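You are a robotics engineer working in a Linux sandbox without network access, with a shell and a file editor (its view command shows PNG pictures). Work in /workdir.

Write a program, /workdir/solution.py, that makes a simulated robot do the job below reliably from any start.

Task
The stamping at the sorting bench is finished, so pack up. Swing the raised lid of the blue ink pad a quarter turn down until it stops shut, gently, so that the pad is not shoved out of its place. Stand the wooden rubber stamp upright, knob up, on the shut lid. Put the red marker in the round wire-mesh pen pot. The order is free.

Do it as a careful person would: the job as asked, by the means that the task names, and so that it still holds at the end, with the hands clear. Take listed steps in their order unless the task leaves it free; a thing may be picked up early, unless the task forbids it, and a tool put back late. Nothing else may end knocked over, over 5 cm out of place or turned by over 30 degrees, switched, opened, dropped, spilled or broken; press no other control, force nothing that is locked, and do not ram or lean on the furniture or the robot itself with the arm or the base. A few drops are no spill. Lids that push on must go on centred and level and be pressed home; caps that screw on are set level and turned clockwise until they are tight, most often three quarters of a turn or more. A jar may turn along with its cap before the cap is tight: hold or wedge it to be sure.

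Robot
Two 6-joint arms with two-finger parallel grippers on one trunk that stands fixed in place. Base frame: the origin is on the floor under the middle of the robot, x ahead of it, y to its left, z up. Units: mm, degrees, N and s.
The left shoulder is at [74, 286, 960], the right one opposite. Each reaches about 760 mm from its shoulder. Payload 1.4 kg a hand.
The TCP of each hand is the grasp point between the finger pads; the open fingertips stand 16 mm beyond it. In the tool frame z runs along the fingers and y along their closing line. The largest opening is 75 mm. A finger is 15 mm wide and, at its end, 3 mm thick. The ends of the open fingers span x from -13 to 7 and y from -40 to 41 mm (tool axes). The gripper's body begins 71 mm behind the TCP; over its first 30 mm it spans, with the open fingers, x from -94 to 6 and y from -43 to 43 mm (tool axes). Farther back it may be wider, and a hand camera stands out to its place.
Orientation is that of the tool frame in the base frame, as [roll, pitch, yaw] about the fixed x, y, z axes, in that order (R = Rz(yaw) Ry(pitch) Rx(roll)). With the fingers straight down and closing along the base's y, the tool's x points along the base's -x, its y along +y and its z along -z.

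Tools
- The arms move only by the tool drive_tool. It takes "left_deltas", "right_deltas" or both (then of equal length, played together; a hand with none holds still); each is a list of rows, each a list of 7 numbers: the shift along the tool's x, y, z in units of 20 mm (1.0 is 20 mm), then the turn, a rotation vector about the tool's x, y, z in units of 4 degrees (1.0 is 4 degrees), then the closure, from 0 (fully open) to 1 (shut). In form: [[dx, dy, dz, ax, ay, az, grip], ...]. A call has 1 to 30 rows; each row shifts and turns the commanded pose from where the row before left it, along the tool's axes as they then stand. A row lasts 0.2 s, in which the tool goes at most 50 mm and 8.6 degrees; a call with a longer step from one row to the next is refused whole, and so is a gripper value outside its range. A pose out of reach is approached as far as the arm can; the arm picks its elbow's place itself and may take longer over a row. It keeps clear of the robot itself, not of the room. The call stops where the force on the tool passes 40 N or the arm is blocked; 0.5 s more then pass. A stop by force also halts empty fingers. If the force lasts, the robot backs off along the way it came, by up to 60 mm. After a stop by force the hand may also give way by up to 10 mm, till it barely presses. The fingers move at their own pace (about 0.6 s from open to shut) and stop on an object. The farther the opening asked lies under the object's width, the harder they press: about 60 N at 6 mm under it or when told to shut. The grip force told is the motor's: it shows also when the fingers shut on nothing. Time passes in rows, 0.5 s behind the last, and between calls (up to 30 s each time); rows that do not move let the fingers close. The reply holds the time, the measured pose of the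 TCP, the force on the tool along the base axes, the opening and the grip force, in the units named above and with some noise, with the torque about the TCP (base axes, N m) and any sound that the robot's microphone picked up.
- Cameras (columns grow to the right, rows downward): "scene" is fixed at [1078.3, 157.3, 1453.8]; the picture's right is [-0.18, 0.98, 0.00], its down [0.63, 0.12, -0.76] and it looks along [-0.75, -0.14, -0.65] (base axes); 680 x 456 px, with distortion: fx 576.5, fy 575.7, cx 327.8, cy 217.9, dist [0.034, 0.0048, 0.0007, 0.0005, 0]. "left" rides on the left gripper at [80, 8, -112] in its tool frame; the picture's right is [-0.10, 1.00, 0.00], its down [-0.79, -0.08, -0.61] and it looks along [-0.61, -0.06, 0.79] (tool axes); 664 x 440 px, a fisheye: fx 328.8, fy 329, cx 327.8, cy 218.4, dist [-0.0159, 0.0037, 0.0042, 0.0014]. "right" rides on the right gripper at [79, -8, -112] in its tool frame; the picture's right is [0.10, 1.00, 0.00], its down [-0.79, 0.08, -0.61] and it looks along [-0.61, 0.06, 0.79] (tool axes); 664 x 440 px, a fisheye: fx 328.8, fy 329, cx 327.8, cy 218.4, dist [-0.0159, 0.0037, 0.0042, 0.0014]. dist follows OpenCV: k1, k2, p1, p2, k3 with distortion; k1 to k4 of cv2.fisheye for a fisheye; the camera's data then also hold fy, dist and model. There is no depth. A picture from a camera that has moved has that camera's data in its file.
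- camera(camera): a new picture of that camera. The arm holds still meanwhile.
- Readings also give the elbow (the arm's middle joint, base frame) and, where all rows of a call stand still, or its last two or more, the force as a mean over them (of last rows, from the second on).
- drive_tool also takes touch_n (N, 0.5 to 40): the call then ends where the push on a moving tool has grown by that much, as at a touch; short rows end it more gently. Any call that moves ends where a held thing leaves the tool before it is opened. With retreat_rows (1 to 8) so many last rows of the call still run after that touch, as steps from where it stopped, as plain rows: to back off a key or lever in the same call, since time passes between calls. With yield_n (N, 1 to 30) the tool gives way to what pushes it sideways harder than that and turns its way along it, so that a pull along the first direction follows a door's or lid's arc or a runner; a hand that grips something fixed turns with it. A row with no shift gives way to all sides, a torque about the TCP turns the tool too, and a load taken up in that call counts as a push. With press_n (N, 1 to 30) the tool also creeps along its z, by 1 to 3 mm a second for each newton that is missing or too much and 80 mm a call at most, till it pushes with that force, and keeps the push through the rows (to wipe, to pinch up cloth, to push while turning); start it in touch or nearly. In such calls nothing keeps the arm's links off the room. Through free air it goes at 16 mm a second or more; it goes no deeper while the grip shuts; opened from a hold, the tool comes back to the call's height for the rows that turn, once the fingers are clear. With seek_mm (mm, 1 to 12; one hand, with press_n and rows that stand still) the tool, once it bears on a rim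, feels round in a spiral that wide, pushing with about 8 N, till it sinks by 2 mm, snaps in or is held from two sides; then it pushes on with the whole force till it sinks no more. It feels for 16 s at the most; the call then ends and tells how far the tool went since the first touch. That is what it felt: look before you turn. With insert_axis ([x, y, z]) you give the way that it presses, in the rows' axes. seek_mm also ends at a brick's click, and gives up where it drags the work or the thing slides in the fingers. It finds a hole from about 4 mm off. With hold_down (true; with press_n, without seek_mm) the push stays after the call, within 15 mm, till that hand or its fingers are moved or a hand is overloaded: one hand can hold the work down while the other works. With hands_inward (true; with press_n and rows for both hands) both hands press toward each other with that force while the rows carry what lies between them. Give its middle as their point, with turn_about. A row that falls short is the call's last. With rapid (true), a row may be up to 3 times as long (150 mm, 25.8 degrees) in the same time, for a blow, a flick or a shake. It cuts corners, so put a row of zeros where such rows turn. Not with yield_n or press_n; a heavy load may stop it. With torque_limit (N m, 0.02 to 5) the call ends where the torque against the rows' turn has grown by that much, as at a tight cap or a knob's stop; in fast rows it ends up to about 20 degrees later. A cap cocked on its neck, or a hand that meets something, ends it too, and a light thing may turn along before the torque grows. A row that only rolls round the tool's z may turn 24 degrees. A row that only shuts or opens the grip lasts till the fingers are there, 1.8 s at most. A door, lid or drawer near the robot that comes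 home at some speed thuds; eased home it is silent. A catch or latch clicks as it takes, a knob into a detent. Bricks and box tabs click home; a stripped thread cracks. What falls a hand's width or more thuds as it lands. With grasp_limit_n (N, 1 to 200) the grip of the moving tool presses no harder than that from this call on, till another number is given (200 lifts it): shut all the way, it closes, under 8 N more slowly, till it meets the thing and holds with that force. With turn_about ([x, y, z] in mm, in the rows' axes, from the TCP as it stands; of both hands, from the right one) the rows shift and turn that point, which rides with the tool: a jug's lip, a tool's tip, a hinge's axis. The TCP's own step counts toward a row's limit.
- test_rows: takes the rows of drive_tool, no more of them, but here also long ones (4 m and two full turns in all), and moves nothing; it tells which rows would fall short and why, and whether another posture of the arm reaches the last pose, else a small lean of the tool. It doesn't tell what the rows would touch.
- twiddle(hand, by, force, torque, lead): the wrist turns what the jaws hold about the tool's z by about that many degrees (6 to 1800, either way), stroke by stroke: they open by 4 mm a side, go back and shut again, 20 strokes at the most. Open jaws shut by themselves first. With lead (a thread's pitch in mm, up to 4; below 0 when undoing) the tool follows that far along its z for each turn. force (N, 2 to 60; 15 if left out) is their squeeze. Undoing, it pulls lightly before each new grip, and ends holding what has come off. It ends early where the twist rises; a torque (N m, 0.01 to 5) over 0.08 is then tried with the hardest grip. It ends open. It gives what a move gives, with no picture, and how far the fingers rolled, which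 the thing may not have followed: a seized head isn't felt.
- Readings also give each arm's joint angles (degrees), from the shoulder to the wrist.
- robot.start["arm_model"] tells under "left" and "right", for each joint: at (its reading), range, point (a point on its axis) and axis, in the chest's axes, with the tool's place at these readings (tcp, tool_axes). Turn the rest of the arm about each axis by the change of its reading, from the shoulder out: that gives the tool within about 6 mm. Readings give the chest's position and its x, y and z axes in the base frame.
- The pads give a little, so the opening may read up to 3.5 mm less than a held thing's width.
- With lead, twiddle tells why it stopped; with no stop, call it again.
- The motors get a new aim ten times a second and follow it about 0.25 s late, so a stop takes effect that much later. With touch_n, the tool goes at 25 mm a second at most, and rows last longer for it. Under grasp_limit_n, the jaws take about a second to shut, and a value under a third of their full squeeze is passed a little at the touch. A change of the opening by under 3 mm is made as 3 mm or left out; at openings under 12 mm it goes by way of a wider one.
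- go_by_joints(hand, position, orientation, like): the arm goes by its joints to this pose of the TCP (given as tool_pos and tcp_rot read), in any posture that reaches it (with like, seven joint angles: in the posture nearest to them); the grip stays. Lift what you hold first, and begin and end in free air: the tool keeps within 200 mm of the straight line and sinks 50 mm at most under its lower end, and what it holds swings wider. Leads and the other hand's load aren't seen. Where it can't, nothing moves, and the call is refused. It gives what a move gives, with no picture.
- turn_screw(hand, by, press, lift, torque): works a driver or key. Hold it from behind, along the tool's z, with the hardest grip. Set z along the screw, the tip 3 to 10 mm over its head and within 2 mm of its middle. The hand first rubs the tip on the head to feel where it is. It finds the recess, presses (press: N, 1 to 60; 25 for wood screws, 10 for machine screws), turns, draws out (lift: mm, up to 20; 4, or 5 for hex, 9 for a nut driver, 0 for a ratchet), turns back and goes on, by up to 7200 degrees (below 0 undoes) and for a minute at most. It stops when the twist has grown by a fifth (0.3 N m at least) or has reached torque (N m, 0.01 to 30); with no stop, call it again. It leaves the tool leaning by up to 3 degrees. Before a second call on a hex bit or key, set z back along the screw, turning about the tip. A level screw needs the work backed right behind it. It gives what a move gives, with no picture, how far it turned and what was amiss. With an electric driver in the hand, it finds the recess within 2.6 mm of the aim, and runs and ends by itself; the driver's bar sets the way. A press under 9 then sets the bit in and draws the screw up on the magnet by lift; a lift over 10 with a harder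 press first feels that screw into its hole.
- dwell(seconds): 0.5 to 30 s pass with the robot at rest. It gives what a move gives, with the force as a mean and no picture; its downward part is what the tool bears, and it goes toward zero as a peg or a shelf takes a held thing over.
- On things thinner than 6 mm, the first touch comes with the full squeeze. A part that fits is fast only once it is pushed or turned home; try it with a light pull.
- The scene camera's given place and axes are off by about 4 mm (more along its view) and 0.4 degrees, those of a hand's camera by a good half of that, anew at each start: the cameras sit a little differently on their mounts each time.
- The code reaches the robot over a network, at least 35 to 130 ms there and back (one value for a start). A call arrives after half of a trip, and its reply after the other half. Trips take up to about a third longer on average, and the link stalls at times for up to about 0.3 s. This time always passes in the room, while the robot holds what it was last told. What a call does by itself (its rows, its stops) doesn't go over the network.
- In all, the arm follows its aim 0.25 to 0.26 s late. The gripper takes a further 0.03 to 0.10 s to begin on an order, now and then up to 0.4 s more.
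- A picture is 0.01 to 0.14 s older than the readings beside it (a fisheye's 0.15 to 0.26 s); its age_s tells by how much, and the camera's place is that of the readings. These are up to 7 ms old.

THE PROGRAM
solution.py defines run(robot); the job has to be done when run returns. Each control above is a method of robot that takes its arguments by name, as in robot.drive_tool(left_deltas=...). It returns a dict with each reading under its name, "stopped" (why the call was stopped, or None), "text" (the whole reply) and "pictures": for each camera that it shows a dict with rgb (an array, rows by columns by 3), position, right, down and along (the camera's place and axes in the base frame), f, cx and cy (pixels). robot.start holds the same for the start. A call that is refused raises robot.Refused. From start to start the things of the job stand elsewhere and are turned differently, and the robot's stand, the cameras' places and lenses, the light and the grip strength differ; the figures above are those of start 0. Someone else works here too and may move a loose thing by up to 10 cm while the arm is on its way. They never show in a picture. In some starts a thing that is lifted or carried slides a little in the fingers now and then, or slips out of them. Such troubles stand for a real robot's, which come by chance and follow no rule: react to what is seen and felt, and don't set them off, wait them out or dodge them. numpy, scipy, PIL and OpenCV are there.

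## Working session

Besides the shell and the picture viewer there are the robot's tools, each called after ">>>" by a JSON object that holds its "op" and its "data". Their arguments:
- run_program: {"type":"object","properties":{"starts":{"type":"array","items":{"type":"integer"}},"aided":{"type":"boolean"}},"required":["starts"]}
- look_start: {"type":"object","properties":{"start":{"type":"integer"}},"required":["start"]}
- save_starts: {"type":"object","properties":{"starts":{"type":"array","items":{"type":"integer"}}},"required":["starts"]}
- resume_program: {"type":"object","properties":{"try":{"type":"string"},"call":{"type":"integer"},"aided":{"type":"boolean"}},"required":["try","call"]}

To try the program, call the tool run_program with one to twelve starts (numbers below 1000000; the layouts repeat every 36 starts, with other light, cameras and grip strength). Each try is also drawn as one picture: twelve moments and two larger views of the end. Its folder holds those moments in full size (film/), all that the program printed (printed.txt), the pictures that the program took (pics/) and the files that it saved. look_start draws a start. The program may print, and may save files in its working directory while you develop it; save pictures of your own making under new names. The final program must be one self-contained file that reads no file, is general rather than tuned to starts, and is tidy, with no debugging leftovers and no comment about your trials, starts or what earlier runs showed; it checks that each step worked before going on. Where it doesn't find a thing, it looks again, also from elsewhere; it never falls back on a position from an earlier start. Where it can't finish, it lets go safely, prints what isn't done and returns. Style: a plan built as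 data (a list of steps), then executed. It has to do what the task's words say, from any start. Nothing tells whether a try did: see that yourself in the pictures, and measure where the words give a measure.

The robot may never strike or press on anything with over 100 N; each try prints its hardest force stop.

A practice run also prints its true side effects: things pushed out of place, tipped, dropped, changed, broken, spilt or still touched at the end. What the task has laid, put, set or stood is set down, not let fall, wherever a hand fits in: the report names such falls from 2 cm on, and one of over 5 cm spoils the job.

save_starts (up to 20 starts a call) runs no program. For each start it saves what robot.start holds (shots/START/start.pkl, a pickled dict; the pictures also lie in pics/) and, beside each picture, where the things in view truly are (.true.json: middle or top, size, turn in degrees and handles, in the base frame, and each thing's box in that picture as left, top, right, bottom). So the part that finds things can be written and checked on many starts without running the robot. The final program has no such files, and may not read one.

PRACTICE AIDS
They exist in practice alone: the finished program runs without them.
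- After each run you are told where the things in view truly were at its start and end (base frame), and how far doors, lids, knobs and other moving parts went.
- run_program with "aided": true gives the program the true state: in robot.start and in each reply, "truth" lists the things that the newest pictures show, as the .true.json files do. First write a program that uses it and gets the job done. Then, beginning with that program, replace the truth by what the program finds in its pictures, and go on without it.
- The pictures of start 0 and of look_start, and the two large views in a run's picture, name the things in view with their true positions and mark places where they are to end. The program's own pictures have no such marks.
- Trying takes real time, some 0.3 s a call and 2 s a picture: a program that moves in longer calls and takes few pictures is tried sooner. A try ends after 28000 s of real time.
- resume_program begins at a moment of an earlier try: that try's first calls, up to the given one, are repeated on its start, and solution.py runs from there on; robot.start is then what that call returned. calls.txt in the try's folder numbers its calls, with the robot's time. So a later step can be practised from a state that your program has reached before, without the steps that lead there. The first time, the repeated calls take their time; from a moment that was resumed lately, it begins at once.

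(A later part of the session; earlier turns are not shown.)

```bash
cd /workdir && cat src/d_arm.py src/e_plan.py
```

```text
# ---------------------------------------------------------------- the arms

OPEN = 75.0
FINGERTIP = np.array([[7, 0, 16], [-8, 0, 16]], float)
# Balls (x, y, z, radius) in the tool frame. A finger's y counts from its inner face; its first few are its tip.
FINGER_BALLS = np.array([[2, 2, 11, 5], [-4, 2, 10, 5], [-3, 3, 0, 9], [-8, 4, -15, 14], [-7, 8, -34, 15], [-28, 6, -36, 13],
                         [-8, 11, -57, 17], [-36, 10, -56, 15], [-60, 9, -58, 14], [-83, 9, -60, 13]], float)
TIP_BALLS = 4
HAND_BALLS = np.array([*product([-18, -44, -70], [-24, 24], [-86], [24]), [-44, 0, -120, 32], [-44, 0, -166, 34],
                       [10, 0, -123, 10], [35, 0, -123, 10], [60, 0, -123, 12], [89, 0, -123, 24]], float)
FINGER_HULL = np.array([[9, -1, 18], [9, 5, 18], [-10, -1, 16], [8, 23, -55], [8, 25, -65], [8, -1, -65], [-60, -1, -65]], float)
PALM_HULL = np.array(list(product([2, -94], [-46, 0, 46], [-69, -101])), float)
TRUNK = [Box([-70, -430, 803], [168, 430, 872]), Post((0, 0, 0), 75, 810), Post((0, 0, 860), 40, 700),
         Post((60, 300, 860), 48, 130), Post((60, -300, 860), 48, 130)]


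class Setback(Exception):
    """A step didn't go as planned; it may be tried again."""


def hand_axes(heading, pitch, roll=0.0):
    """Fingers down, leaning by pitch toward the heading; with no roll they close along a level line."""
    return turn(Z, heading) @ turn(Y, -np.asarray(pitch, float)) @ np.diag([-1.0, 1, -1]) @ turn(Z, roll)


def both_fingers(points, opening):
    mirrored = [points.copy(), points.copy()]
    for copy, side in zip(mirrored, (1, -1)):
        copy[:, 1] = side * (copy[:, 1] + opening / 2)
    return mirrored


def carried(poses, balls):
    middles = poses.outer(balls[:, :3])
    return np.concatenate([middles, np.broadcast_to(balls[:, 3:], (*middles.shape[:-1], 1))], axis=-1)


class Load(namedtuple("Load", "origin grasped pose")):
    """A thing in the hand: where it lay, its pose in the hand when it was grasped, and now."""

    @property
    def shape(self):
        return self.origin.shape

    @property
    def balls(self):
        return carried(self.pose, self.shape.balls)


class Linkage:
    """An arm's kinematics: a yaw, three parallel pitch joints, then the wrist's yaw and roll."""
    JOINTS = [0, 1, 3, 4, 5, 6]
    SQUARE = np.array([0, 0, 90, 0, 90, 0.0])

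    def __init__(self, start, side):
        model = start["arm_model"][side]
        chest = Pose(start["chest position"], np.transpose(start["chest axes"]))
        self.zero, self.range = np.array(model["at"])[self.JOINTS], np.array(model["range"])[self.JOINTS]
        self.points = chest.outer(np.array(model["point"])[self.JOINTS])
        self.axes = np.array(model["axis"])[self.JOINTS] @ chest.axes.T
        self.tool = chest @ Pose(model["tcp"], Rotation.from_matrix(np.transpose(model["tool_axes"])).as_matrix())
        self.tool, self.points, self.axes = self.forward(self.SQUARE)
        self.zero = self.SQUARE
        self.wrist = np.array([*self.points[4, :2], self.points[5, 2]])

    def forward(self, angles):
        """The tool's pose, and each joint's point and axis."""
        moved, points, axes = ORIGIN, [], []
        for point, axis, angle in zip(self.points, self.axes, np.moveaxis(angles - self.zero, -1, 0)):
            rotation = turn(axis, angle)
            moved = moved @ Pose(point - rotation @ point, rotation)
            points.append(moved.outer(point))
            axes.append(moved.axes @ axis)
        return moved @ self.tool, np.stack(points, -2), np.stack(axes, -2)

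    def inverse(self, poses):
        """Joint angles for tool poses, and by how many degrees they stay inside their ranges."""
        moved = poses @ self.tool.inverse()
        x, y, z = np.moveaxis(moved.outer(self.wrist) - self.points[0], -1, 0)
        yaw = np.degrees(np.arctan2(y, x))
        m = turn(Z, -yaw) @ moved.axes
        pitch = np.arctan2(-m[..., 2, 0], m[..., 0, 0])
        swing, roll = np.arcsin(np.clip(m[..., 1, 0], -1, 1)), np.arctan2(-m[..., 1, 2], m[..., 1, 1])
        shoulder, upper, fore, hand = np.diff([*self.points[:4], self.wrist], axis=0) @ [1, 0, 1j]
        span = np.hypot(x, y) + 1j * z - shoulder - hand * np.exp(-1j * pitch)
        cosine = (abs(span) ** 2 + abs(upper) ** 2 - abs(fore) ** 2) / (2 * abs(span) * abs(upper))
        elbow = abs(upper) * span / abs(span) * np.exp(1j * np.arccos(np.clip(cosine, -1, 1)))
        first, second = np.angle(upper / elbow), np.angle(fore / (span - elbow))
        turns = np.degrees(np.stack([np.radians(yaw), first, second - first, pitch - second, swing, roll], -1))
        angles = self.zero + turns * np.sign(np.sum(self.axes * [Z, Y, Y, Y, Z, X], axis=1))
        slack = np.minimum(angles - self.range[:, 0], self.range[:, 1] - angles).min(-1)
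        return angles, np.where(abs(cosine) < 1, slack, -90)

    def balls(self, angles, opening):
        """Balls that hold the hand (fingertips first, camera last) and balls that hold the arm behind it."""
        tool, points, axes = self.forward(angles)
        fingers = np.stack(both_fingers(FINGER_BALLS, opening), axis=1).reshape(-1, 4)
        motor = points[..., 4, :] + 25 * axes[..., 4, :] * np.sign(self.axes[4, 2])
        links = [points[..., i, :] * (1 - share) + points[..., i + 1, :] * share for i in (1, 2) for share in (0.2, 0.4, 0.6, 0.8, 1)]
        middles = np.stack([*links, motor], -2)
        return carried(tool, np.vstack([fingers, HAND_BALLS])), np.insert(middles, 3, 42.0, axis=-1)


class Arm:
    """One arm: where it is read to be, where it is told to be, and what it holds."""

    def __init__(self, robot, side):
        self.robot, self.side, self.linkage = robot, side, Linkage(robot.start, side)
        self.base, self.picture = self.linkage.points[0], robot.start["pictures"][side]
        self.tilt, self.sag, self.opening, self.load = np.eye(3), 0.0, OPEN, None
        self.read(robot.start)
        self.aim = self.reading
        self.camera = self.reading.inverse() @ camera_pose(self.picture)
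        self.home = self.raised(50, 270, 1020, 15)

    def raised(self, outward, radius, height, pitch):
        """A pose by its bearing from the arm's base, away from the other arm."""
        heading = outward * np.sign(self.base[1])
        return Pose([*(self.base + radius * turn(Z, heading) @ X)[:2], height], hand_axes(heading, pitch))

    def lookouts(self):
        """Poses from which to search the bench, each with the spot that the camera sees best."""
        return [(self.raised(outward, radius, 950, pitch), self.raised(outward, spot, BENCH_Z, 0).at)
                for outward in (-45, -5, 40) for radius, pitch, spot in ((300, 0, 340), (400, 20, 540))]

    def read(self, reply):
        axes = Rotation.from_euler("xyz", reply[f"{self.side}_tcp_rot"], degrees=True).as_matrix()
        self.reading = Pose(reply[f"{self.side}_tool_pos"], axes)
        self.angles = np.array(reply[f"{self.side}_joint angles"])[Linkage.JOINTS]
        self.width = reply[f"{self.side}_gripper_width"]

    @property
    def pose(self):
        """The reading, set right by the tilt and sag that the hand's camera has shown."""
        return Pose(self.reading.at - self.sag * Z, self.tilt @ self.reading.axes)

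    def as_read(self, poses):
        return Pose(poses.at + self.sag * Z, self.tilt.T @ poses.axes)

    def learn(self, sighting):
        self.tilt, self.sag = sighting.tilt @ self.tilt, self.sag + sighting.sag

    def balls(self):
        balls = self.linkage.balls(self.angles, self.width)
        return np.vstack([*balls, carried(self.pose, self.load.balls)] if self.load else balls)

    def lens(self, opening, load=None):
        """The hand's camera in the tool frame, blind where the fingers and a load are in its way."""
        lens = Lens(self.picture, self.camera)
        lens.hide_hulls([*both_fingers(FINGER_HULL, opening), PALM_HULL])
        if load:
            lens.hide_balls(load.balls + [0, 0, 0, 2])
        return lens

    def drive(self, aims, openings=None):
        """One row for each aim."""
        openings = np.broadcast_to(self.opening if openings is None else openings, len(aims.at))
        for first in range(0, len(openings), 30):
            batch = range(first, min(first + 30, len(openings)))
            steps = [(aims[i - 1] if i else self.aim).inverse() @ aims[i] for i in batch]
            rows = [[*step.at / 20, *turn_vector(step.axes) / 4, 1 - openings[i] / OPEN] for i, step in zip(batch, steps)]
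            reply = self.robot.drive_tool(**{f"{self.side}_deltas": np.array(rows).tolist()})
            self.read(reply)
            self.aim, self.opening = aims[batch[-1]], float(openings[batch[-1]])
            trouble = reply["stopped"]
            if self.load and self.width < 5:
                trouble, self.load = f"the {self.load.shape.name} slipped out", None
            elif np.linalg.norm(self.reading.at - self.aim.at) > 45:
                trouble = trouble or "it lags far behind"
            if trouble:
                self.aim = self.reading
                raise Setback(f"the {self.side} arm stopped short: {trouble}")

    def follow(self, path, speed, opening=None):
        """Take the aim along a fine path, at most speed mm a row, easing in and out."""
        steps = path[:-1].inverse() @ path[1:]
        sizes = np.maximum(np.linalg.norm(steps.at, axis=1) / speed, np.linalg.norm(turn_vector(steps.axes), axis=1) / 5)
        clock = np.concatenate([[0], np.cumsum(sizes + 1e-6)])
        count = int(np.ceil(1.3 * clock[-1]))
        time = np.arange(1, count + 1) / count
        marks = np.interp(clock[-1] * (time - 0.3 * np.sin(2 * np.pi * time) / (2 * np.pi)), clock, np.arange(len(clock)))
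        before = np.minimum(marks.astype(int), len(sizes) - 1)
        aims = Pose.stack([path[i].toward(path[i + 1], [mark - i])[0] for i, mark in zip(before, marks)])
        self.drive(aims, opening)

    def aim_for(self, poses):
        """The aims that bring the hand to poses near by, given how it trails its aim now."""
        return Pose(poses.at + self.aim.at - self.pose.at, poses.axes @ self.pose.axes.T @ self.aim.axes)

    def line(self, target, speed=15, opening=None):
        self.follow(Pose.stack([self.aim, self.aim_for(target)]), speed, opening)

    def settle(self, target, within):
        """Go to a pose near by, and make up for the joints' friction until the reading is there."""
        for _ in range(6):
            self.line(target)
            if np.linalg.norm(self.pose.at - target.at) < within:
                break

    def lower(self, touch, beyond):
        """Go down in short steps to where the hand or its load should touch, and at most so far beyond.
        Where the hand stops following its aim, take the pressure off and tell how much higher than foreseen that is."""
        free = 0.0
        while (height := self.pose.at[2] - touch.at[2]) > -beyond:
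            step = np.clip(height / 3, 3, 8)
            aside = np.clip(0.5 * (touch.at - self.pose.at), -step / 2, step / 2) * [1, 1, 0] * (height > 3)
            self.line(self.pose.shifted(aside - step * Z), 8)
            trail = self.reading.at[2] - self.aim.at[2]
            if height - (self.pose.at[2] - touch.at[2]) > 0.6 * step:
                free = trail
            elif trail > max(free + 6, 14):
                height = self.pose.at[2] - touch.at[2]
                self.line(self.pose.shifted((trail - 3) * Z), 8)
                return height
        return -np.inf

    def grip(self, opening, rows=1):
        """Move the fingers over so many rows, and give them time to get there."""
        self.drive(Pose.stack([self.aim] * (rows + 1)), [*np.linspace(self.opening, opening, rows + 1)[1:], opening])


# ---------------------------------------------------------------- planning

BENCH, BARRED = "bench", 1000.0
CLUTTER_HEIGHT = 70.0
PUSH_RADIUS, PUSH_START = 52.0, OPEN_PAD.lid_angle + 42
GOAL, ENTRY = 0, 1


class Things(dict):
    """The last sighting of each thing, by name."""

    def __missing__(self, name):
        raise Setback(f"the {name} was not found")


def grid(*values):
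    return [column.ravel() for column in np.meshgrid(*(np.asarray(v, float) for v in values), indexing="ij")]


def separation(poses, other):
    """Millimetres plus degrees."""
    return np.linalg.norm(poses.at - other.at, axis=-1) + np.linalg.norm(turn_vector(poses.axes @ other.axes.T), axis=-1)


def heading_of(direction):
    return np.degrees(np.arctan2(direction[1], direction[0]))


def tip_depth(axes):
    """How far the fingertips reach below the TCP."""
    return -(axes[..., 2, :] @ FINGERTIP.T).min(-1)


def cheapest(plans, what):
    """The first item of each plan is its cost."""
    plan = min(plans, key=lambda plan: plan[0], default=[np.inf])
    if plan[0] >= BARRED:
        raise Setback(f"there is no free way to {what}")
    return plan[1:]


class Planner:
    """Rates an arm's poses by how near they come to its joints' ends and to the things around."""

    def __init__(self, arm, things):
        self.arm, self.things = arm, things
        corners = [thing.place + (thing.shape.span + 40) * turn(Z, range(0, 360, 45)) @ X for thing in things.values()]
        self.work_area = ConvexHull(np.vstack([*corners, X + 450 * Y, X - 450 * Y, 250 * X])[:, :2]).equations

    def clearance(self, balls, but=()):
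        points = balls[..., :3]
        gaps = [solid.distance(points) for solid in TRUNK]
        if BENCH not in but:
            gaps.append(points[..., 2] - BENCH_Z)
        for name, thing in self.things.items():
            if name not in but:
                gaps += [solid.distance(thing.pose.inner(points)) for solid in thing.shape.solids]
        return (np.min(gaps, axis=0) - balls[..., 3]).min(-1)

    def trespass(self, balls):
        """How deep balls dip into the clutter that may stand beyond the things of the job."""
        outside = (balls[..., :2] @ self.work_area[:, :2].T + self.work_area[:, 2]).max(-1)
        return np.maximum(np.minimum(outside, BENCH_Z + CLUTTER_HEIGHT - balls[..., 2]) + balls[..., 3], 0).max(-1)

    def strain(self, poses, opening, touching=(), load=None):
        """A cost for each pose, BARRED or more where it won't do. Only fingertips and load may near what is named."""
        angles, slack = self.arm.linkage.inverse(self.arm.as_read(poses))
        cost, able = np.full(slack.shape, np.inf), slack > -1
        if not able.any():
            return cost
        hand, links = self.arm.linkage.balls(angles[able], opening)
        held = (load.shape.name,) if load else ()
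        gaps = [self.clearance(hand[:, :2 * TIP_BALLS], (*touching, *held)), self.clearance(hand[:, 2 * TIP_BALLS:], held),
                self.clearance(links[:, 4:], held),
                np.linalg.norm(links[..., :3] - hand[:, -1:, :3], axis=-1).min(-1) - links[0, 0, 3] - hand[0, -1, 3]]
        if load:
            gaps.append(self.clearance(carried(poses[able], load.balls), (*touching, *held)))
        gaps, slack = np.array(gaps), slack[able]
        cost[able] = np.square(np.maximum(28 - gaps, 0) / 12).sum(0) + np.square(np.maximum(16 - slack, 0) / 7)
        cost[able] += np.square(self.trespass(hand) / 15) + BARRED * ((gaps.min(0) < 1) | (slack < 1.5))
        return cost

    def route(self, end, opening):
        """A fine path to a pose: straight or by the joints, as low as is safe."""
        start, linkage, shares = self.arm.pose, self.arm.linkage, np.linspace(0, 1, 25)
        options = []
        for lift, by_joints in product((0, 25, 50, 80, 120, 170), (False, True)):
            level = min(start.at[2], end.at[2]) + lift
            a, b = (pose.shifted(max(level - pose.at[2], 0) * Z) for pose in (start, end))
            ends = linkage.inverse(Pose.stack([a, b]))[0]
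            across = linkage.forward(ends[0] + np.outer(shares, ends[1] - ends[0]))[0] if by_joints else a.toward(b, shares)
            legs = [start.toward(a, shares[:-1:4]), across, b.toward(end, shares[4::4])]
            path = Pose(np.vstack([leg.at for leg in legs]), np.vstack([leg.axes for leg in legs]))
            costs = self.strain(path, opening, (), self.arm.load)
            gone, left = (separation(path, pose) for pose in (start, end))
            excess = costs - np.maximum(min(costs[0], 2 * BARRED) * (gone < 90), min(costs[-1], 2 * BARRED) * (left < 12))
            if abs(np.diff(linkage.inverse(path)[0], axis=0)).max() < 25:
                options.append((2 * excess.max() + lift / 30 + 0.4 * by_joints, path))
        return cheapest(options, f"move the {self.arm.side} hand")[0]

    def vantage(self, near, thing):
        """The cost and the pose, close to the one given and with its axes, from which the hand sees a thing best."""
        x, y, z = grid(np.arange(-140, 141, 20), np.arange(-140, 141, 20), np.arange(0, 121, 20))
        opening = self.arm.width if self.arm.load else OPEN
        poses, lens = near.shifted(np.column_stack([x, y, z])), self.arm.lens(opening, self.arm.load)
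        lens.blind = cv2.dilate(lens.blind.astype(np.uint8), np.ones((31, 31))) > 0
        outline = thing.shape.template(thing.pose.inner((near @ lens.camera).at), 12).points
        points = poses.inverse().outer(thing.pose.outer(outline))
        sight = lens.camera.inner(points.mean(1))
        cost = 8 * (1 - lens.sees(points).mean(1)) + (np.hypot(x, y) + z) / 100 + 3 * (1 - unit(sight)[:, 2])
        cost += np.maximum(185 - np.linalg.norm(sight, axis=1), 0) / 25 + np.linalg.norm(poses.at - self.arm.pose.at, axis=1) / 500
        best = np.argsort(cost)[:400]
        cost = cost[best] + self.strain(poses[best], opening, (), self.arm.load)
        return cost.min(), poses[best[cost.argmin()]]

    def push(self):
        """The cost and the tool's axes of the best way to swing the lid shut."""
        pad = self.things[Pad.name]
        swing, pitch, roll = grid(range(-60, 61, 20), range(0, 51, 10), range(-90, 91, 30))
        axes = hand_axes(heading_of(pad.place - self.arm.base) + swing, pitch, roll)
        path = push_path(pad.pose, axes, np.linspace(PUSH_START, 0, 6))
        lying = Planner(self.arm, {**self.things, Pad.name: pad._replace(shape=SHUT_PAD)})
        cost = lying.strain(path, 0, (Pad.name, BENCH)).max(1) + self.strain(path[:, 0], 0, (Pad.name,))
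        cost += self.strain(path[:, 0].shifted(50 * Z), 0)
        flanks = np.array([[7, 0, -36], [-34, 0, -36], [0, 12, -36], [0, -12, -36]]) @ np.swapaxes(axes, 1, 2)
        overhang = np.max(flanks @ -pad.pose.axes[:, 1] / np.maximum(flanks[..., 2], 1), axis=1)
        cost += 1.5 * np.square(np.maximum(overhang, 0)) + np.square(pitch / 45) + np.square(swing / 120) + np.square(roll / 120)
        return cost.min(), axes[cost.argmin()]

    def set_down(self, errand, load):
        """The cost and the number of the best of an errand's goals for a load."""
        goals, entries, cost = errand.goals(self.things)
        hands = goals @ load.pose.inverse()
        cost = cost + self.strain(entries @ load.pose.inverse(), errand.free, (errand.target,), load)
        able = cost < BARRED
        if able.any():
            cost[able] += self.strain(hands[able], errand.free, (errand.target, BENCH), load)
            cost[able] += self.strain(hands[able].backed(45), errand.free, (errand.name,)) / 2
            cost[able] += np.linalg.norm(turn_vector(goals.axes[able] @ load.origin.pose.axes.T), axis=1) / 120
        return cost.min(), cost.argmin()

    def carry(self, errand):
        """The cost of the best way to run an errand, and the number of its grasp."""
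        thing = self.things[errand.name]
        grasps, cost = errand.grasps(thing.pose)
        cost = cost + self.strain(grasps, errand.wide, (errand.name, BENCH))
        cost += self.strain(grasps.shifted(45 * Z), errand.wide, (errand.name,))
        best = np.inf, 0
        for i in np.argsort(cost)[:120]:
            if cost[i] >= min(best[0] - 1, BARRED):
                break
            held = grasps[i].inverse() @ thing.pose
            best = min(best, (cost[i] + self.set_down(errand, Load(thing, held, held))[0], i))
        return best


def push_path(pad, axes, angles):
    """Tool poses that take the shut fingertips round the hinge, for each choice of axes and each angle over the pad."""
    angles = np.radians(angles)[:, None]
    tips = pad.outer([0, Pad.HALF_WIDTH, Pad.TOP] + PUSH_RADIUS * (np.sin(angles) * Z - np.cos(angles) * Y))
    at = tips - (axes @ [0, 0, 16.0] * [1, 1, 0] - np.multiply.outer(tip_depth(axes), Z))[..., None, :]
    return Pose(at, axes[..., None, :, :])


# The choices for taking a thing: tool poses and a cost for each.

def stamp_grasps(stamp):
    """Round the knob, a little deep; no deeper than the bench lets the fingertips go."""
    heading, pitch = grid(range(0, 360, 15), range(-30, 61, 10))
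    axes, knob = hand_axes(heading, pitch), stamp.outer(Stamp.KNOB)
    at = knob + 4 * axes[:, :, 2] + 7 * axes[:, :, 0]
    at[:, 2] = np.maximum(at[:, 2], BENCH_Z + 1 + tip_depth(axes))
    return Pose(at, axes), np.square(pitch / 45) + (pitch < 0) + 20 * np.square(axes[:, :, 1] @ stamp.axes[:, 2])


def marker_grasps(marker):
    """Across the barrel near either end, with the fingertips on the bench."""
    along, pitch, flip = grid([24, 34, 44, 78, 112], np.arange(-40, 41, 5), [0, 180])
    axes = hand_axes(heading_of(marker.axes[:, 2]) + flip, pitch)
    at = marker.outer(np.outer(along, Z)) - 11 * axes[:, :, 2]
    at[:, 2] = BENCH_Z + tip_depth(axes)
    return Pose(at, axes), np.square(pitch / 45) + np.minimum(abs(along - 34) / 30, 1)


# The choices for setting it down: its poses there, those from which it is lowered, and a cost for each.

def on_lid(things):
    """The stamp upright in the middle of the lid, best with its block along the pad."""
    yaw = np.arange(0, 360, 15.0)
    goals = things[Pad.name].pose @ Pose(Pad.TOP * Z, turn(Z, yaw))
    return goals, goals.shifted(25 * Z), 3 * np.square(np.sin(np.radians(yaw)))


def in_pot(things):
    """The marker on the pot's floor, either end down and near upright; it enters by the middle of the rim."""
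    lean, bearing, spin, flip = grid([0, 9, 18], range(0, 360, 45), range(0, 360, 15), [0, 1])
    lean, bearing, spin, flip = (column[(lean > 0) | (bearing == 0)] for column in (lean, bearing, spin, flip))
    pot, axes = things[Pot.name].pose.at, turn(Z, bearing) @ turn(Y, lean) @ turn(Z, spin)
    ends = Pose(np.outer(flip, Z) * Marker.LENGTH, turn(X, 180 * flip))
    feet = pot + 4 * Z - axes[:, :, 2] * [1, 1, 0] * Pot.HEIGHT / 2
    return Pose(feet, axes) @ ends, Pose(pot + (Pot.HEIGHT + 24) * Z, axes) @ ends, np.square(lean / 14)


def on_bench(things, origin, near):
    """A thing as it lay but shifted and turned, on the bench between the other things, best near a given place."""
    places = [origin.place] + [thing.place for name, thing in things.items() if name != origin.shape.name]
    spots = np.array([origin.place] + [(a + b + c) / 3 for a, b, c in combinations_with_replacement(places, 3)]) * [1, 1, 0]
    spot, yaw = grid(range(len(spots)), range(0, 360, 45))
    spots = spots[spot.astype(int)]
    goals = Pose(spots, turn(Z, yaw)) @ origin.pose.shifted(-origin.place * [1, 1, 0])
    return goals, goals.shifted(35 * Z), np.hypot(*(spots - near)[:, :2].T) / 50


# How a thing is taken and where it goes: the openings to take it and to let it go, and its width in the grip.
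Errand = namedtuple("Errand", "name grasps target goals wide free width")
MARKER_TO_POT = Errand(Marker.name, marker_grasps, Pot.name, in_pot, 44.0, 36.0, (8.0, 19.0))
STAMP_TO_LID = Errand(Stamp.name, stamp_grasps, Pad.name, on_lid, 66.0, 56.0, (24.0, 37.0))
ERRANDS = {errand.name: errand for errand in (MARKER_TO_POT, STAMP_TO_LID)}
```

```bash
cd /workdir && cat src/f_job.py devlog.py
```

```text
# ---------------------------------------------------------------- the job

FORMS = {Pad.name: (OPEN_PAD, SHUT_PAD), Pot.name: (POT,), Marker.name: (MARKER,),
         Stamp.name: (STAMP, STAMP_ON_SIDE, STAMP_ON_END)}


class Job:
    def __init__(self, robot):
        self.robot, self.things, self.missed = robot, Things(), {}
        self.arms = [Arm(robot, side) for side in ("left", "right")]

    # ---- moving about

    def planner(self, arm=None):
        return Planner(arm or self.arm, self.things)

    def travel(self, target, opening=OPEN):
        arm = self.arm
        opening, speed = (arm.opening, 22) if arm.load else (opening, 35)
        arm.follow(arm.as_read(self.planner().route(target, max(opening, arm.width))), speed, opening)

    def park(self):
        for arm in sorted(self.arms, key=lambda arm: arm is not self.arm):
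            if np.linalg.norm(arm.pose.at - arm.home.at) > 45:
                self.arm = arm
                self.travel(arm.home)

    def take_turn(self, arm):
        """Only one arm at a time is over the bench."""
        if any(np.linalg.norm(other.pose.at - other.home.at) > 45 for other in self.arms if other is not arm):
            self.park()
        self.arm = arm

    def withdraw(self):
        """Straight up, until hand and load are clear of everything."""
        arm = self.arm
        poses = arm.pose.shifted(np.outer(range(0, 161, 20), Z))
        costs = self.planner().strain(poses, arm.width if arm.load else OPEN, (), arm.load)
        rise = np.argmin(np.maximum(costs + BARRED * (poses.at[:, 2] < BENCH_Z + 120), 4))
        if rise:
            arm.line(poses[rise].shifted(12 * Z), 12)

    def face(self, name, near):
        """Go to where, close to a pose, the hand's camera sees a thing well."""
        self.travel(*cheapest([self.planner().vantage(near, self.things[name])], f"see the {name}"))

    def overlook(self, name, height, swing=0):
        """Take either empty hand to where it looks down on a thing."""
        thing, plans = self.things[name], []
        for arm, pitch in product(self.arms, (0, 20, 40)):
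            near = Pose([*thing.place[:2], BENCH_Z + height], hand_axes(heading_of(thing.place - arm.base) + swing, pitch))
            cost, pose = self.planner(arm).vantage(near, thing)
            plans.append((cost + pitch / 30 + 3 * (arm is not self.arm), arm, pose))
        arm, pose = cheapest(plans, f"see the {name}")
        self.take_turn(arm)
        self.travel(pose)

    # ---- looking

    def view(self, arm=None):
        """A picture from the scene camera or a hand's. The hand's also shows how its load sits."""
        camera = arm.side if arm else "scene"
        picture = self.robot.camera(camera=camera)["pictures"][camera]
        view = View(picture)
        if arm:
            arm.reading = view.camera @ arm.camera.inverse()
            view.mount(arm)
            view.blind = arm.lens(arm.width).blind
            if arm.load:
                arm.load = arm.load._replace(pose=view.find_held(arm.load.shape, arm.pose, arm.load.grasped))
                view.blind = arm.lens(arm.width, arm.load).blind
        for other in self.arms:
            if other is not arm:
                view.hide_balls(other.balls())
        return view

    def glance(self):
        """Note what the scene camera sees to have been moved."""
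        view = self.view()
        for name, old in self.things.items():
            new = view.find_again(old, [old.shape])
            if new and np.linalg.norm(new.place - old.place) > 45:
                self.things[name] = new

    def locate(self, *names):
        """Find the things whose places are not known: by the scene camera, else by the hands' from several sides."""
        lost = [name for name in names if name not in self.things]
        if not lost:
            return self.glance()
        self.park()
        view, hint = self.view(), 450 * X
        for name in lost:
            found = view.find_best(FORMS[name], 400 * X, 750)
            if found and found.score > 1 and not (name in self.missed and found.offset(self.missed.pop(name)) < 40):
                self.things[name] = found
            elif found:
                hint = found.place
        lookouts = [(arm, *lookout) for arm in self.arms for lookout in arm.lookouts()]
        nearest = min(self.arms, key=lambda arm: np.linalg.norm(arm.base - hint))
        for arm, pose, spot in sorted(lookouts, key=lambda item: (item[0] is not nearest, np.linalg.norm(item[2] - hint))):
            if all(name in self.things for name in lost):
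                break
            self.take_turn(arm)
            self.travel(pose)
            view = self.view(arm)
            for name in lost:
                found = name not in self.things and view.find_best(FORMS[name], spot, 260)
                if found and found.score > 1:
                    self.things[name] = found

    def look(self, name, shapes=None, view=None):
        """Find a thing anew with the working hand's camera, and learn from it how the hand is held."""
        old, view = self.things[name], view or self.view(self.arm)
        new = view.find_again(old, shapes or [old.shape])
        if new is None:
            self.missed[name] = self.things.pop(name)
            raise Setback(f"the {name} is not where it was")
        self.things[name] = new
        self.arm.learn(new)
        view.mount(self.arm)
        if new.shape is not old.shape:
            raise Setback(f"the {name} is not as it was thought to be")
        return view

    def confirm(self, name):
        """A further look from where the hand is, which may hide the thing."""
        view, old = self.view(self.arm), self.things[name]
        if view.share_seen(old.shape, old.pose) > 0.55:
            self.look(name, view=view)
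        elif (new := view.find_again(old, [old.shape])) and new.offset(old) > 25:
            self.things[name] = new
        if self.things[name].offset(old) > 25:
            raise Setback(f"the {name} has been moved")

    # ---- handling

    def shut_lid(self):
        """Draw the shut fingertips slowly over the hinge from behind the lid, then feel that it lies on the pad."""
        if self.things[Pad.name].shape is SHUT_PAD:
            return
        axes, arm = cheapest([(*self.planner(arm).push(), arm) for arm in self.arms], "reach the lid")
        self.take_turn(arm)

        def arc():
            return push_path(self.things[Pad.name].pose, axes, np.linspace(PUSH_START, 12, 24))

        self.face(Pad.name, arc()[0].shifted(90 * Z))
        self.look(Pad.name)
        axes, = cheapest([self.planner().push()], "reach the lid")
        self.face(Pad.name, arc()[0].shifted(55 * Z))
        self.confirm(Pad.name)
        self.travel(arc()[0].shifted(50 * Z), 0.0)
        self.confirm(Pad.name)
        arm.settle(arc()[0], 3)
        self.confirm(Pad.name)
        arm.follow(arm.aim_for(arc()), 5)
        pad = self.things[Pad.name] = self.things[Pad.name]._replace(shape=SHUT_PAD)
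        arm.lower(push_path(pad.pose, axes, [0])[0], 12)
        arm.line(arm.pose.shifted(60 * Z))

    def bring_near(self, errand):
        """Where neither hand can take a thing straight to its goal, first lay it somewhere better."""
        def least_cost(things):
            return min(Planner(arm, things).carry(errand)[0] for arm in self.arms)

        if least_cost(self.things) < BARRED:
            return
        origin = self.things[errand.name]
        goals, entries, cost = on_bench(self.things, origin, self.things[errand.target].place)
        cost += [least_cost(Things({**self.things, errand.name: origin._replace(pose=goal)})) for goal in goals]
        relay = errand._replace(target=BENCH, goals=lambda things: (goals, entries, cost))
        self.pick(relay)
        self.set_down(relay)
        self.locate(errand.name)

    def pick(self, errand):
        name = errand.name
        choice, arm = cheapest([(*self.planner(arm).carry(errand), arm) for arm in self.arms], f"take the {name}")
        self.take_turn(arm)

        def grasp():
            return errand.grasps(self.things[name].pose)[0][choice]

        self.face(name, grasp().shifted(100 * Z))
        self.look(name, FORMS[name])
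        choice, = cheapest([self.planner().carry(errand)], f"take the {name}")
        self.travel(grasp().shifted(50 * Z), errand.wide)
        self.confirm(name)
        arm.settle(grasp().shifted(27 * Z), 3)
        self.confirm(name)
        if grasp().at[2] - tip_depth(grasp().axes) > BENCH_Z + 5:
            arm.settle(grasp().shifted(14 * Z), 2)
            arm.settle(grasp(), 2)
        elif not -12 < arm.lower(grasp(), 12) < 12:
            raise Setback(f"the fingertips did not find the bench beside the {name}")
        held = grasp().inverse() @ self.things[name].pose
        self.confirm(name)
        arm.grip(0.0, 6)
        origin = self.things.pop(name)
        if not errand.width[0] < arm.width < errand.width[1]:
            arm.grip(errand.wide, 4)
            raise Setback(f"the grip on the {name} is {arm.width} mm wide")
        arm.load = Load(origin, held, held)
        arm.line(arm.pose.shifted(60 * Z), 10)

    def set_down(self, errand):
        arm, what = self.arm, f"set the {errand.name} down"

        def hand(stage):
            return errand.goals(self.things)[stage][choice] @ arm.load.pose.inverse()

        self.glance()
        choice, = cheapest([self.planner().set_down(errand, arm.load)], what)
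        if errand.target != BENCH:
            self.face(errand.target, hand(ENTRY))
            self.look(errand.target)
            choice, = cheapest([self.planner().set_down(errand, arm.load)], what)
        self.travel(hand(ENTRY))
        if errand.target != BENCH:
            self.confirm(errand.target)
        arm.settle(hand(ENTRY), 4)
        if not -18 < arm.lower(hand(GOAL), 18) < 18:
            raise Setback(f"the {errand.name} did not come to rest at the right height")
        if errand.target != BENCH:
            self.confirm(errand.target)
        self.let_go(errand.free)

    def let_go(self, opening):
        arm = self.arm
        arm.load = None
        arm.grip(arm.width + 3, 2)
        arm.grip(opening, 5)
        arm.line(arm.pose.backed(50), 10)
        arm.line(arm.pose.shifted(50 * Z), 20)

    def put_back(self):
        """Free the hand: set its load down on the bench, best where it lay."""
        if self.arm.load:
            origin = self.arm.load.origin
            goals = on_bench(self.things, origin, origin.place)
            self.set_down(ERRANDS[origin.shape.name]._replace(target=BENCH, goals=lambda things: goals))

    def put_down_here(self):
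        """The last resort to free the hand: straight down until something bears the load."""
        arm = self.arm
        if arm.load:
            try:
                arm.lower(arm.pose.shifted((BENCH_Z - arm.pose.at[2]) * Z), 0)
            finally:
                self.let_go(arm.width + 25)

    # ---- checking

    def check_lid(self):
        self.overlook(Pad.name, 130)
        self.look(Pad.name, FORMS[Pad.name])
        self.require_shut_lid()

    def require_shut_lid(self):
        if self.things[Pad.name].shape is not SHUT_PAD:
            raise Setback("the lid is not shut")

    def check_marker(self):
        """Its red barrel shows in the pot's mouth, and it is not lying beside the pot."""
        for swing in (0, 40, -40) * (Marker.name not in self.things):
            self.things[Pot.name] = self.things[Pot.name]._replace(shape=FULL_POT)
            self.overlook(Pot.name, 225, swing)
            view, pot = self.look(Pot.name), self.things[Pot.name]
            lying = view.find_best([MARKER], pot.place, 190)
            if lying and lying.score > 1:
                break
            if view.area(RED, pot.pose.outer(ring(Pot.RADIUS, Pot.HEIGHT, 10)[0])) > 100:
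                return
        self.things[Pot.name] = self.things[Pot.name]._replace(shape=POT)
        raise Setback("the marker is not in the pot")

    def check_stamp(self):
        """It stands on the lid, and still does with the hands out of the way."""
        if Stamp.name not in self.things:
            self.things[Stamp.name] = Sighting(STAMP_ON_LID, self.things[Pad.name].pose @ STAMP_ON_LID.rest)
            self.overlook(Stamp.name, 160)
            view = self.look(Stamp.name, [STAMP_ON_LID, STAMP_ON_SIDE])
            view.hide_balls(carried(self.things[Stamp.name].pose, Stamp.balls))
            self.look(Pad.name, view=view)
            self.park()
            self.glance()
        stamp = self.things[Stamp.name]
        x, y, _ = self.things[Pad.name].pose.inner(stamp.pose.at)
        if stamp.shape is not STAMP_ON_LID or abs(x) > 30 or abs(y) > 20:
            raise Setback("the stamp is not standing on the lid")

    # ---- running a list of actions

    def do(self, actions):
        """Whether all actions went through."""
        try:
            for action, *arguments in actions:
                action(self, *arguments)
        except (Setback, self.robot.Refused) as setback:
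            print(f"setback: {setback}")
            return False
        return True

    def attempt(self, actions):
        """The same, but after a setback the hand is left empty and clear."""
        if self.do(actions):
            return True
        any(self.do(recovery) for recovery in RECOVERIES)
        return False


# ---------------------------------------------------------------- the plan

Step = namedtuple("Step", "title actions checks")
TRIES = 6
PLAN = [
    Step("shut the lid of the ink pad",
         actions=[(Job.locate, Pad.name, Pot.name, Marker.name, Stamp.name),
                  (Job.shut_lid,)],
         checks=[(Job.check_lid,)]),
    Step("put the marker in the pen pot",
         actions=[(Job.locate, Pot.name, Marker.name),
                  (Job.bring_near, MARKER_TO_POT),
                  (Job.pick, MARKER_TO_POT),
                  (Job.set_down, MARKER_TO_POT)],
         checks=[(Job.check_marker,)]),
    Step("stand the stamp on the shut lid",
         actions=[(Job.locate, Pad.name, Stamp.name),
                  (Job.require_shut_lid,),
                  (Job.bring_near, STAMP_TO_LID),
                  (Job.pick, STAMP_TO_LID),
                  (Job.set_down, STAMP_TO_LID)],
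         checks=[(Job.check_stamp,)]),
]
RECOVERIES = 3 * [[(Job.withdraw,), (Job.put_back,)]] + [[(Job.put_down_here,)]]


def run(robot):
    job, undone = Job(robot), []
    for step in PLAN:
        for _ in range(TRIES):
            job.attempt(step.actions)
            if job.attempt(step.checks):
                break
        else:
            undone.append(step.title)
    any(job.attempt([(Job.park,)]) for _ in range(3))
    print(f"Not done: {'; '.join(undone)}." if undone else "All done.")


# ======== development only
import pickle, time, traceback, sys
LOG = dict(views=[], moves=[], notes=[])
def _pp(p): return (np.array(p.at), np.array(p.axes))
def _sn(shape): return [k for k in 'OPEN_PAD SHUT_PAD MARKER POT FULL_POT STAMP STAMP_ON_LID STAMP_ON_SIDE STAMP_ON_END'.split() if globals()[k] is shape][0]
def _where(): return [f.name for f in traceback.extract_stack() if f.name in Job.__dict__ or f.name in ('lower', 'settle', 'grip')]
def _sg(s): return s and (_sn(s.shape), _pp(s.pose), s.score, s.tilt, s.sag)
class _Spy:
    def __init__(s, robot): s.robot, s.start, s.Refused, s.n, s.t = robot, robot.start, robot.Refused, 0, 0
    def camera(s, **k):
        s.n += 1; r = s.robot.camera(**k); s.last = r; s.t = r.get('t', s.t); return r
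    def drive_tool(s, **k):
        s.n += 1; r = s.robot.drive_tool(**k); s.t = r['t']
        side = 'left' if 'left_deltas' in k else 'right'
        a = [x for x in JOB.arms if x.side == side][0]; aim = a.aim
        for row in k[side + '_deltas']: aim = aim @ Pose(np.array(row[:3]) * 20, Rotation.from_rotvec(np.array(row[3:6]) * 4, degrees=True).as_matrix())
        LOG['moves'].append(dict(n=s.n, t=r['t'], side=side, aim=_pp(aim), rows=len(k[side + '_deltas']), pos=r[side + '_tool_pos'], rot=r[side + '_tcp_rot'], F=r[side + '_contact_force'],
            w=r[side + '_gripper_width'], g=r[side + '_grasp_force'], q=r[side + '_joint angles'], stopped=r['stopped'], where=_where(),
            extra={k: v for k, v in r.items() if not k.startswith(('left_', 'right_', 'right joints', 'left joints', 'chest')) and k not in ('text', 't', 'stopped', 'truth', 'pictures')}))
        return r
    def __getattr__(s, n): return getattr(s.robot, n)
_init = Job.__init__
def _i(self, robot):
    global JOB; JOB = self; _init(self, robot)
Job.__init__ = _i
_view = Job.view
def _v(self, arm=None):
    v = _view(self, arm)
    p = dict(v.picture); p['rgb'] = cv2.imencode('.png', np.asarray(p['rgb'], np.uint8))[1]
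    v.entry = dict(n=self.robot.n, t=self.robot.t, cam=arm.side if arm else 'scene', picture=p, tcp=v.tcp, camera=_pp(v.camera), likeliest=v.likeliest, blind=np.packbits(v.blind), truth=self.robot.last.get('truth'), finds=[], notes=[],
        arms={a.side: dict(reading=_pp(a.reading), pose=_pp(a.pose), tilt=a.tilt, sag=a.sag, width=a.width, angles=a.angles, load=a.load and (_sn(a.load.shape), _pp(a.load.pose), _pp(a.load.grasped))) for a in self.arms},
        things={n: _sg(s) for n, s in self.things.items()}, where=_where())
    LOG['views'].append(v.entry); return v
Job.view = _v
def _wrap(name):
    f = getattr(View, name)
    def w(self, *a):
        r = f(self, *a)
        if hasattr(self, 'entry'):
            if name == 'area': self.entry['notes'].append(f'area {r:.0f}')
            else:
                old = a[0] if name == 'find_again' else None
                self.entry['finds'].append(dict(kind=name, old=_sg(old), new=_sg(r), camera=_pp(self.camera), tcp=self.tcp, share=old and self.share_seen(old.shape, old.pose), offset=old and r and r.offset(old), all=self._all)); 
        self._all = []
        return r
    setattr(View, name, w)
for _n in ('find_again', 'find_best', 'area'): _wrap(_n)
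_find = View.find
def _f(self, *a):
    r = _find(self, *a); self._all = getattr(self, '_all', []) + [_sg(x) for x in r]; return r
View.find = _f
_print = print
def print(*a):
    LOG['notes'].append((JOB.robot.n, JOB.robot.t, ' '.join(map(str, a)))); _print(f'#{JOB.robot.n} t{JOB.robot.t:.0f}', *a)
_run = run
def run(robot):
    try: _run(_Spy(robot))
    except Exception: traceback.print_exc(file=sys.stdout)
    finally: pickle.dump(LOG, open('log.pkl', 'wb'))
```

```bash
cd /workdir && cat show.py dev.py sheet.py mk.sh build.sh && ls runs runs/010* && cat runs/010_start10/printed.txt runs/010_start13/printed.txt runs/010_start12/printed.txt
```

```text
"""show.py RUN moves [from to] | views [n,...]"""
from dev import *
import glob
def load(run):
    L=pickle.load(open('/workdir/runs/%03d_start%s'%(int(run.split(':')[0]),run.split(':')[1])+'/log.pkl','rb')); return L
def pic(e):
    p=dict(e['picture']); p['rgb']=cv2.imdecode(p['rgb'],1); return p
def blind(e,p): return np.unpackbits(e['blind'])[:p['rgb'].shape[0]*p['rgb'].shape[1]].reshape(p['rgb'].shape[:2]).astype(bool)
def mkview(e,mask=True):
    p=pic(e); v=View(p,e['tcp'])
    if mask: v.hide(blind(e,p))
    return v
def shape_of(f):
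    if f['name']=='ink pad': return Pad(f['lid'])
    if f['name']=='rubber stamp': return STAMP
    return {'red marker':MARKER,'pen pot':POT}[f['name']]
def Light(p): return Lens(p,camera_pose(p))
def seen_pose(e,x):
    p=Pose(*x[0]); c=e['tcp'] if e['tcp'] is not None else np.zeros(3)
    if e['tcp'] is None: return p
    return Pose(c+x[2].T@(p.at-c),x[2].T@p.axes)
def render(e,gain=1.3):
    p=pic(e); v=Light(p); im=np.clip(p['rgb'][:,:,::-1]*gain,0,255).astype(np.uint8).copy()
    cs,_=cv2.findContours(blind(e,p).astype(np.uint8),cv2.RETR_LIST,cv2.CHAIN_APPROX_NONE); cv2.drawContours(im,cs,-1,(255,0,255),1)
    def dots(sh,pose,col):
        t=sh.template(pose.inner(v.camera.at),3.5)
        for a,b in zip(*v.project(pose.outer(t.points))): cv2.circle(im,(int(round(a)),int(round(b))),1,col,-1)
    for f in e['finds']:
        if f['found']: dots(shape_of(f),seen_pose(e,f['found'][0]),(0,255,0))
    for a in e['arms'].values():
        if a['load']:
            pose=Pose(a['reading'][0],a['reading'][1]@a['skew'])@Pose(*a['load'][1])
            if e['cam']!='scene': pose=Pose(*a['reading'])@Pose(*a['load'][1])
            dots(MARKER if 'marker' in a['load'][0] else STAMP,pose,(0,255,255))
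    return im
if __name__=='__main__':
    L=load(sys.argv[1])
    if sys.argv[2]=='moves':
        lo,hi=(map(int,sys.argv[3:5]) if len(sys.argv)>3 else (0,9999))
        for m in L['moves']:
            if lo<=m['n']<=hi:
                R=Rotation.from_euler('xyz',m['rot'],degrees=True).as_matrix()
                print(m['n'],m['t'],m['side'][0],m['rows'],'/'.join(m['where'][-3:]),m['pos'],'lag',(m['pos']-m['aim'][0]).round(1).tolist(),f"{np.linalg.norm(turn_vector(R@m['aim'][1].T)):.1f}",'F',np.round(m['F']).astype(int).tolist(),'w',m['w'],m['stopped'] or '',m['extra'] or '')
    else:
        ns=eval(sys.argv[3]) if len(sys.argv)>3 and sys.argv[3] else None
        E=[e for e in L['views'] if ns is None or e['n'] in ns]
        sc=float(sys.argv[4]) if len(sys.argv)>4 else (0.5 if len(E)>9 else 0.75 if len(E)>4 else 1)
        sheet([render(e) for e in E],'v/s.png',cols=4 if sc<=0.5 else 3 if sc<1 else 2,scale=sc,labels=[f"{e['n']} {e['cam']} {e['where'][-1]}" for e in E]); print([e['n'] for e in E])
import pickle, json, time, sys
from lib import *
from sheet import sheet
def truth(i):
    T={}
    for c in ['left','right','scene']:
        for t in json.load(open(f'/workdir/shots/{i}/pics/000_{c}.true.json'))['things']: T[t['name']]=t
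    return T
def true_pose(T,shape):
    t=T[shape.name]; c=np.array(t['centre'],float)
    if shape.name=='red marker':
        R=turn(Z,t['yaw']+90); return Pose(np.array([*c[:2],720])+R@X*7.75,R)@shape.rest
    return Pose(np.array([*c[:2],720.]),turn(Z,t['yaw']))
def draw(v,shape,pose,r=None,size=400,gain=1.4,spots=True):
    t=shape.template(pose.inner(v.camera.at),3.5)
    u,w=v.project(pose.outer(t.points)); cx,cy=int((u.min()+u.max())/2),int((w.min()+w.max())/2)
    r=r or int(max(np.ptp(u),np.ptp(w))/2*1.25)+3; s=size/(2*r)
    M=np.array([[s,0,size/2-s*cx],[0,s,size/2-s*cy]])
    im=cv2.warpAffine(np.clip(v.picture['rgb'][:,:,::-1]*gain,0,255).astype(np.uint8),M,(size,size),flags=cv2.INTER_CUBIC)
    for a,b in zip(u,w): cv2.circle(im,(int(round(s*(a-cx)+size/2)),int(round(s*(b-cy)+size/2))),1,(0,255,0),-1)
    if spots:
        u,w=v.project(pose.outer(t.spots))
        for a,b,c in zip(u,w,t.colours): cv2.drawMarker(im,(int(s*(a-cx)+size/2),int(s*(b-cy)+size/2)),{WOOD:(0,0,255),RED:(0,255,255),WHITE:(255,0,0),GREY:(255,255,255),TIN:(255,255,0),CLOTH:(255,128,0)}[c],0,5)
    return im
def perr(shape,p,q):
    d=p.outer(shape.key_spot)-q.outer(shape.key_spot); y=turn_vector(p.axes@q.axes.T)[2]
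    per=360 if shape in (OPEN_PAD,MARKER) else 180
    return d, (0 if shape is POT else (y+per/2)%per-per/2)
import sys, cv2, numpy as np
def sheet(files, out, cols=3, scale=1.0, labels=None):
    ims=[]
    for i,f in enumerate(files):
        im=cv2.imread(f) if isinstance(f,str) else f.copy()
        if scale!=1: im=cv2.resize(im,None,fx=scale,fy=scale,interpolation=cv2.INTER_AREA if scale<1 else cv2.INTER_CUBIC)
        cv2.putText(im,str(labels[i] if labels else (f if isinstance(f,str) else i)),(5,16),0,0.5,(0,255,255),1)
        ims.append(im)
    h=max(i.shape[0] for i in ims); w=max(i.shape[1] for i in ims)
    rows=(len(ims)+cols-1)//cols
    S=np.zeros((rows*h,cols*w,3),np.uint8)
    for i,im in enumerate(ims): S[i//cols*h:i//cols*h+im.shape[0], i%cols*w:i%cols*w+im.shape[1]]=im
    cv2.imwrite(out,S)
#!/bin/bash
cd /workdir; ./build.sh; cat lib.py devlog.py $1 > solution.py; python -c "import solution"
#!/bin/bash
cd /workdir; cat src/[a-z]_*.py > ${1:-lib.py}
runs:
003_start0
004_start0
005_start0
005_start5
005_start9
006_start0
006_start9
007_start0
007_start7
007_start9
008_start18
008_start23
008_start7
008_start9
009_start1
009_start2
009_start3
009_start4
009_start5
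009_start6
009_start7
009_start8
010_start10
010_start11
010_start12
010_start13

runs/010_start10:
calls.txt
film
film.png
log.pkl
pics
printed.txt
solution.py

runs/010_start11:
calls.txt
film
film.png
log.pkl
pics
printed.txt
solution.py

runs/010_start12:
calls.txt
film
film.png
log.pkl
pics
printed.txt
solution.py

runs/010_start13:
calls.txt
film
film.png
log.pkl
pics
printed.txt
solution.py
#21 t60 setback: the ink pad is not as it was thought to be
#31 t81 setback: the ink pad has been moved
#34 t90 setback: the lid is not shut
#37 t98 setback: there is no free way to reach the lid
#39 t104 setback: the lid is not shut
#42 t114 setback: there is no free way to reach the lid
#44 t122 setback: the lid is not shut
#45 t122 setback: there is no free way to reach the lid
#47 t127 setback: the lid is not shut
#48 t127 setback: there is no free way to reach the lid
#50 t133 setback: the lid is not shut
#72 t165 setback: the red marker is not where it was
#79 t183 setback: the marker is not in the pot
#145 t290 setback: the lid is not shut
#145 t290 setback: the stamp is not standing on the lid
#146 t290 setback: the lid is not shut
#146 t290 setback: the stamp is not standing on the lid
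#147 t290 setback: the lid is not shut
#147 t290 setback: the stamp is not standing on the lid
#148 t290 setback: the lid is not shut
#148 t290 setback: the stamp is not standing on the lid
#149 t290 setback: the lid is not shut
#149 t290 setback: the stamp is not standing on the lid
#150 t290 setback: the lid is not shut
#150 t290 setback: the stamp is not standing on the lid
#151 t307 Not done: shut the lid of the ink pad; stand the stamp on the shut lid.
#107 t211 setback: the rubber stamp is not as it was thought to be
#107 t211 setback: the stamp is not standing on the lid
#110 t219 setback: the rubber stamp is not where it was
#114 t229 setback: the ink pad is not where it was
#133 t301 setback: the lid is not shut
#133 t301 setback: the stamp is not standing on the lid
#134 t301 setback: the lid is not shut
#134 t301 setback: the stamp is not standing on the lid
#135 t301 setback: the lid is not shut
#135 t301 setback: the stamp is not standing on the lid
#136 t301 setback: the lid is not shut
#136 t301 setback: the stamp is not standing on the lid
#137 t315 Not done: stand the stamp on the shut lid.
#42 t92 setback: the left arm stopped short: the red marker slipped out
#45 t98 setback: the marker is not in the pot
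#138 t236 setback: the right arm stopped short: it lags far behind
#164 t273 setback: the rubber stamp is not where it was
#207 t347 All done.
```

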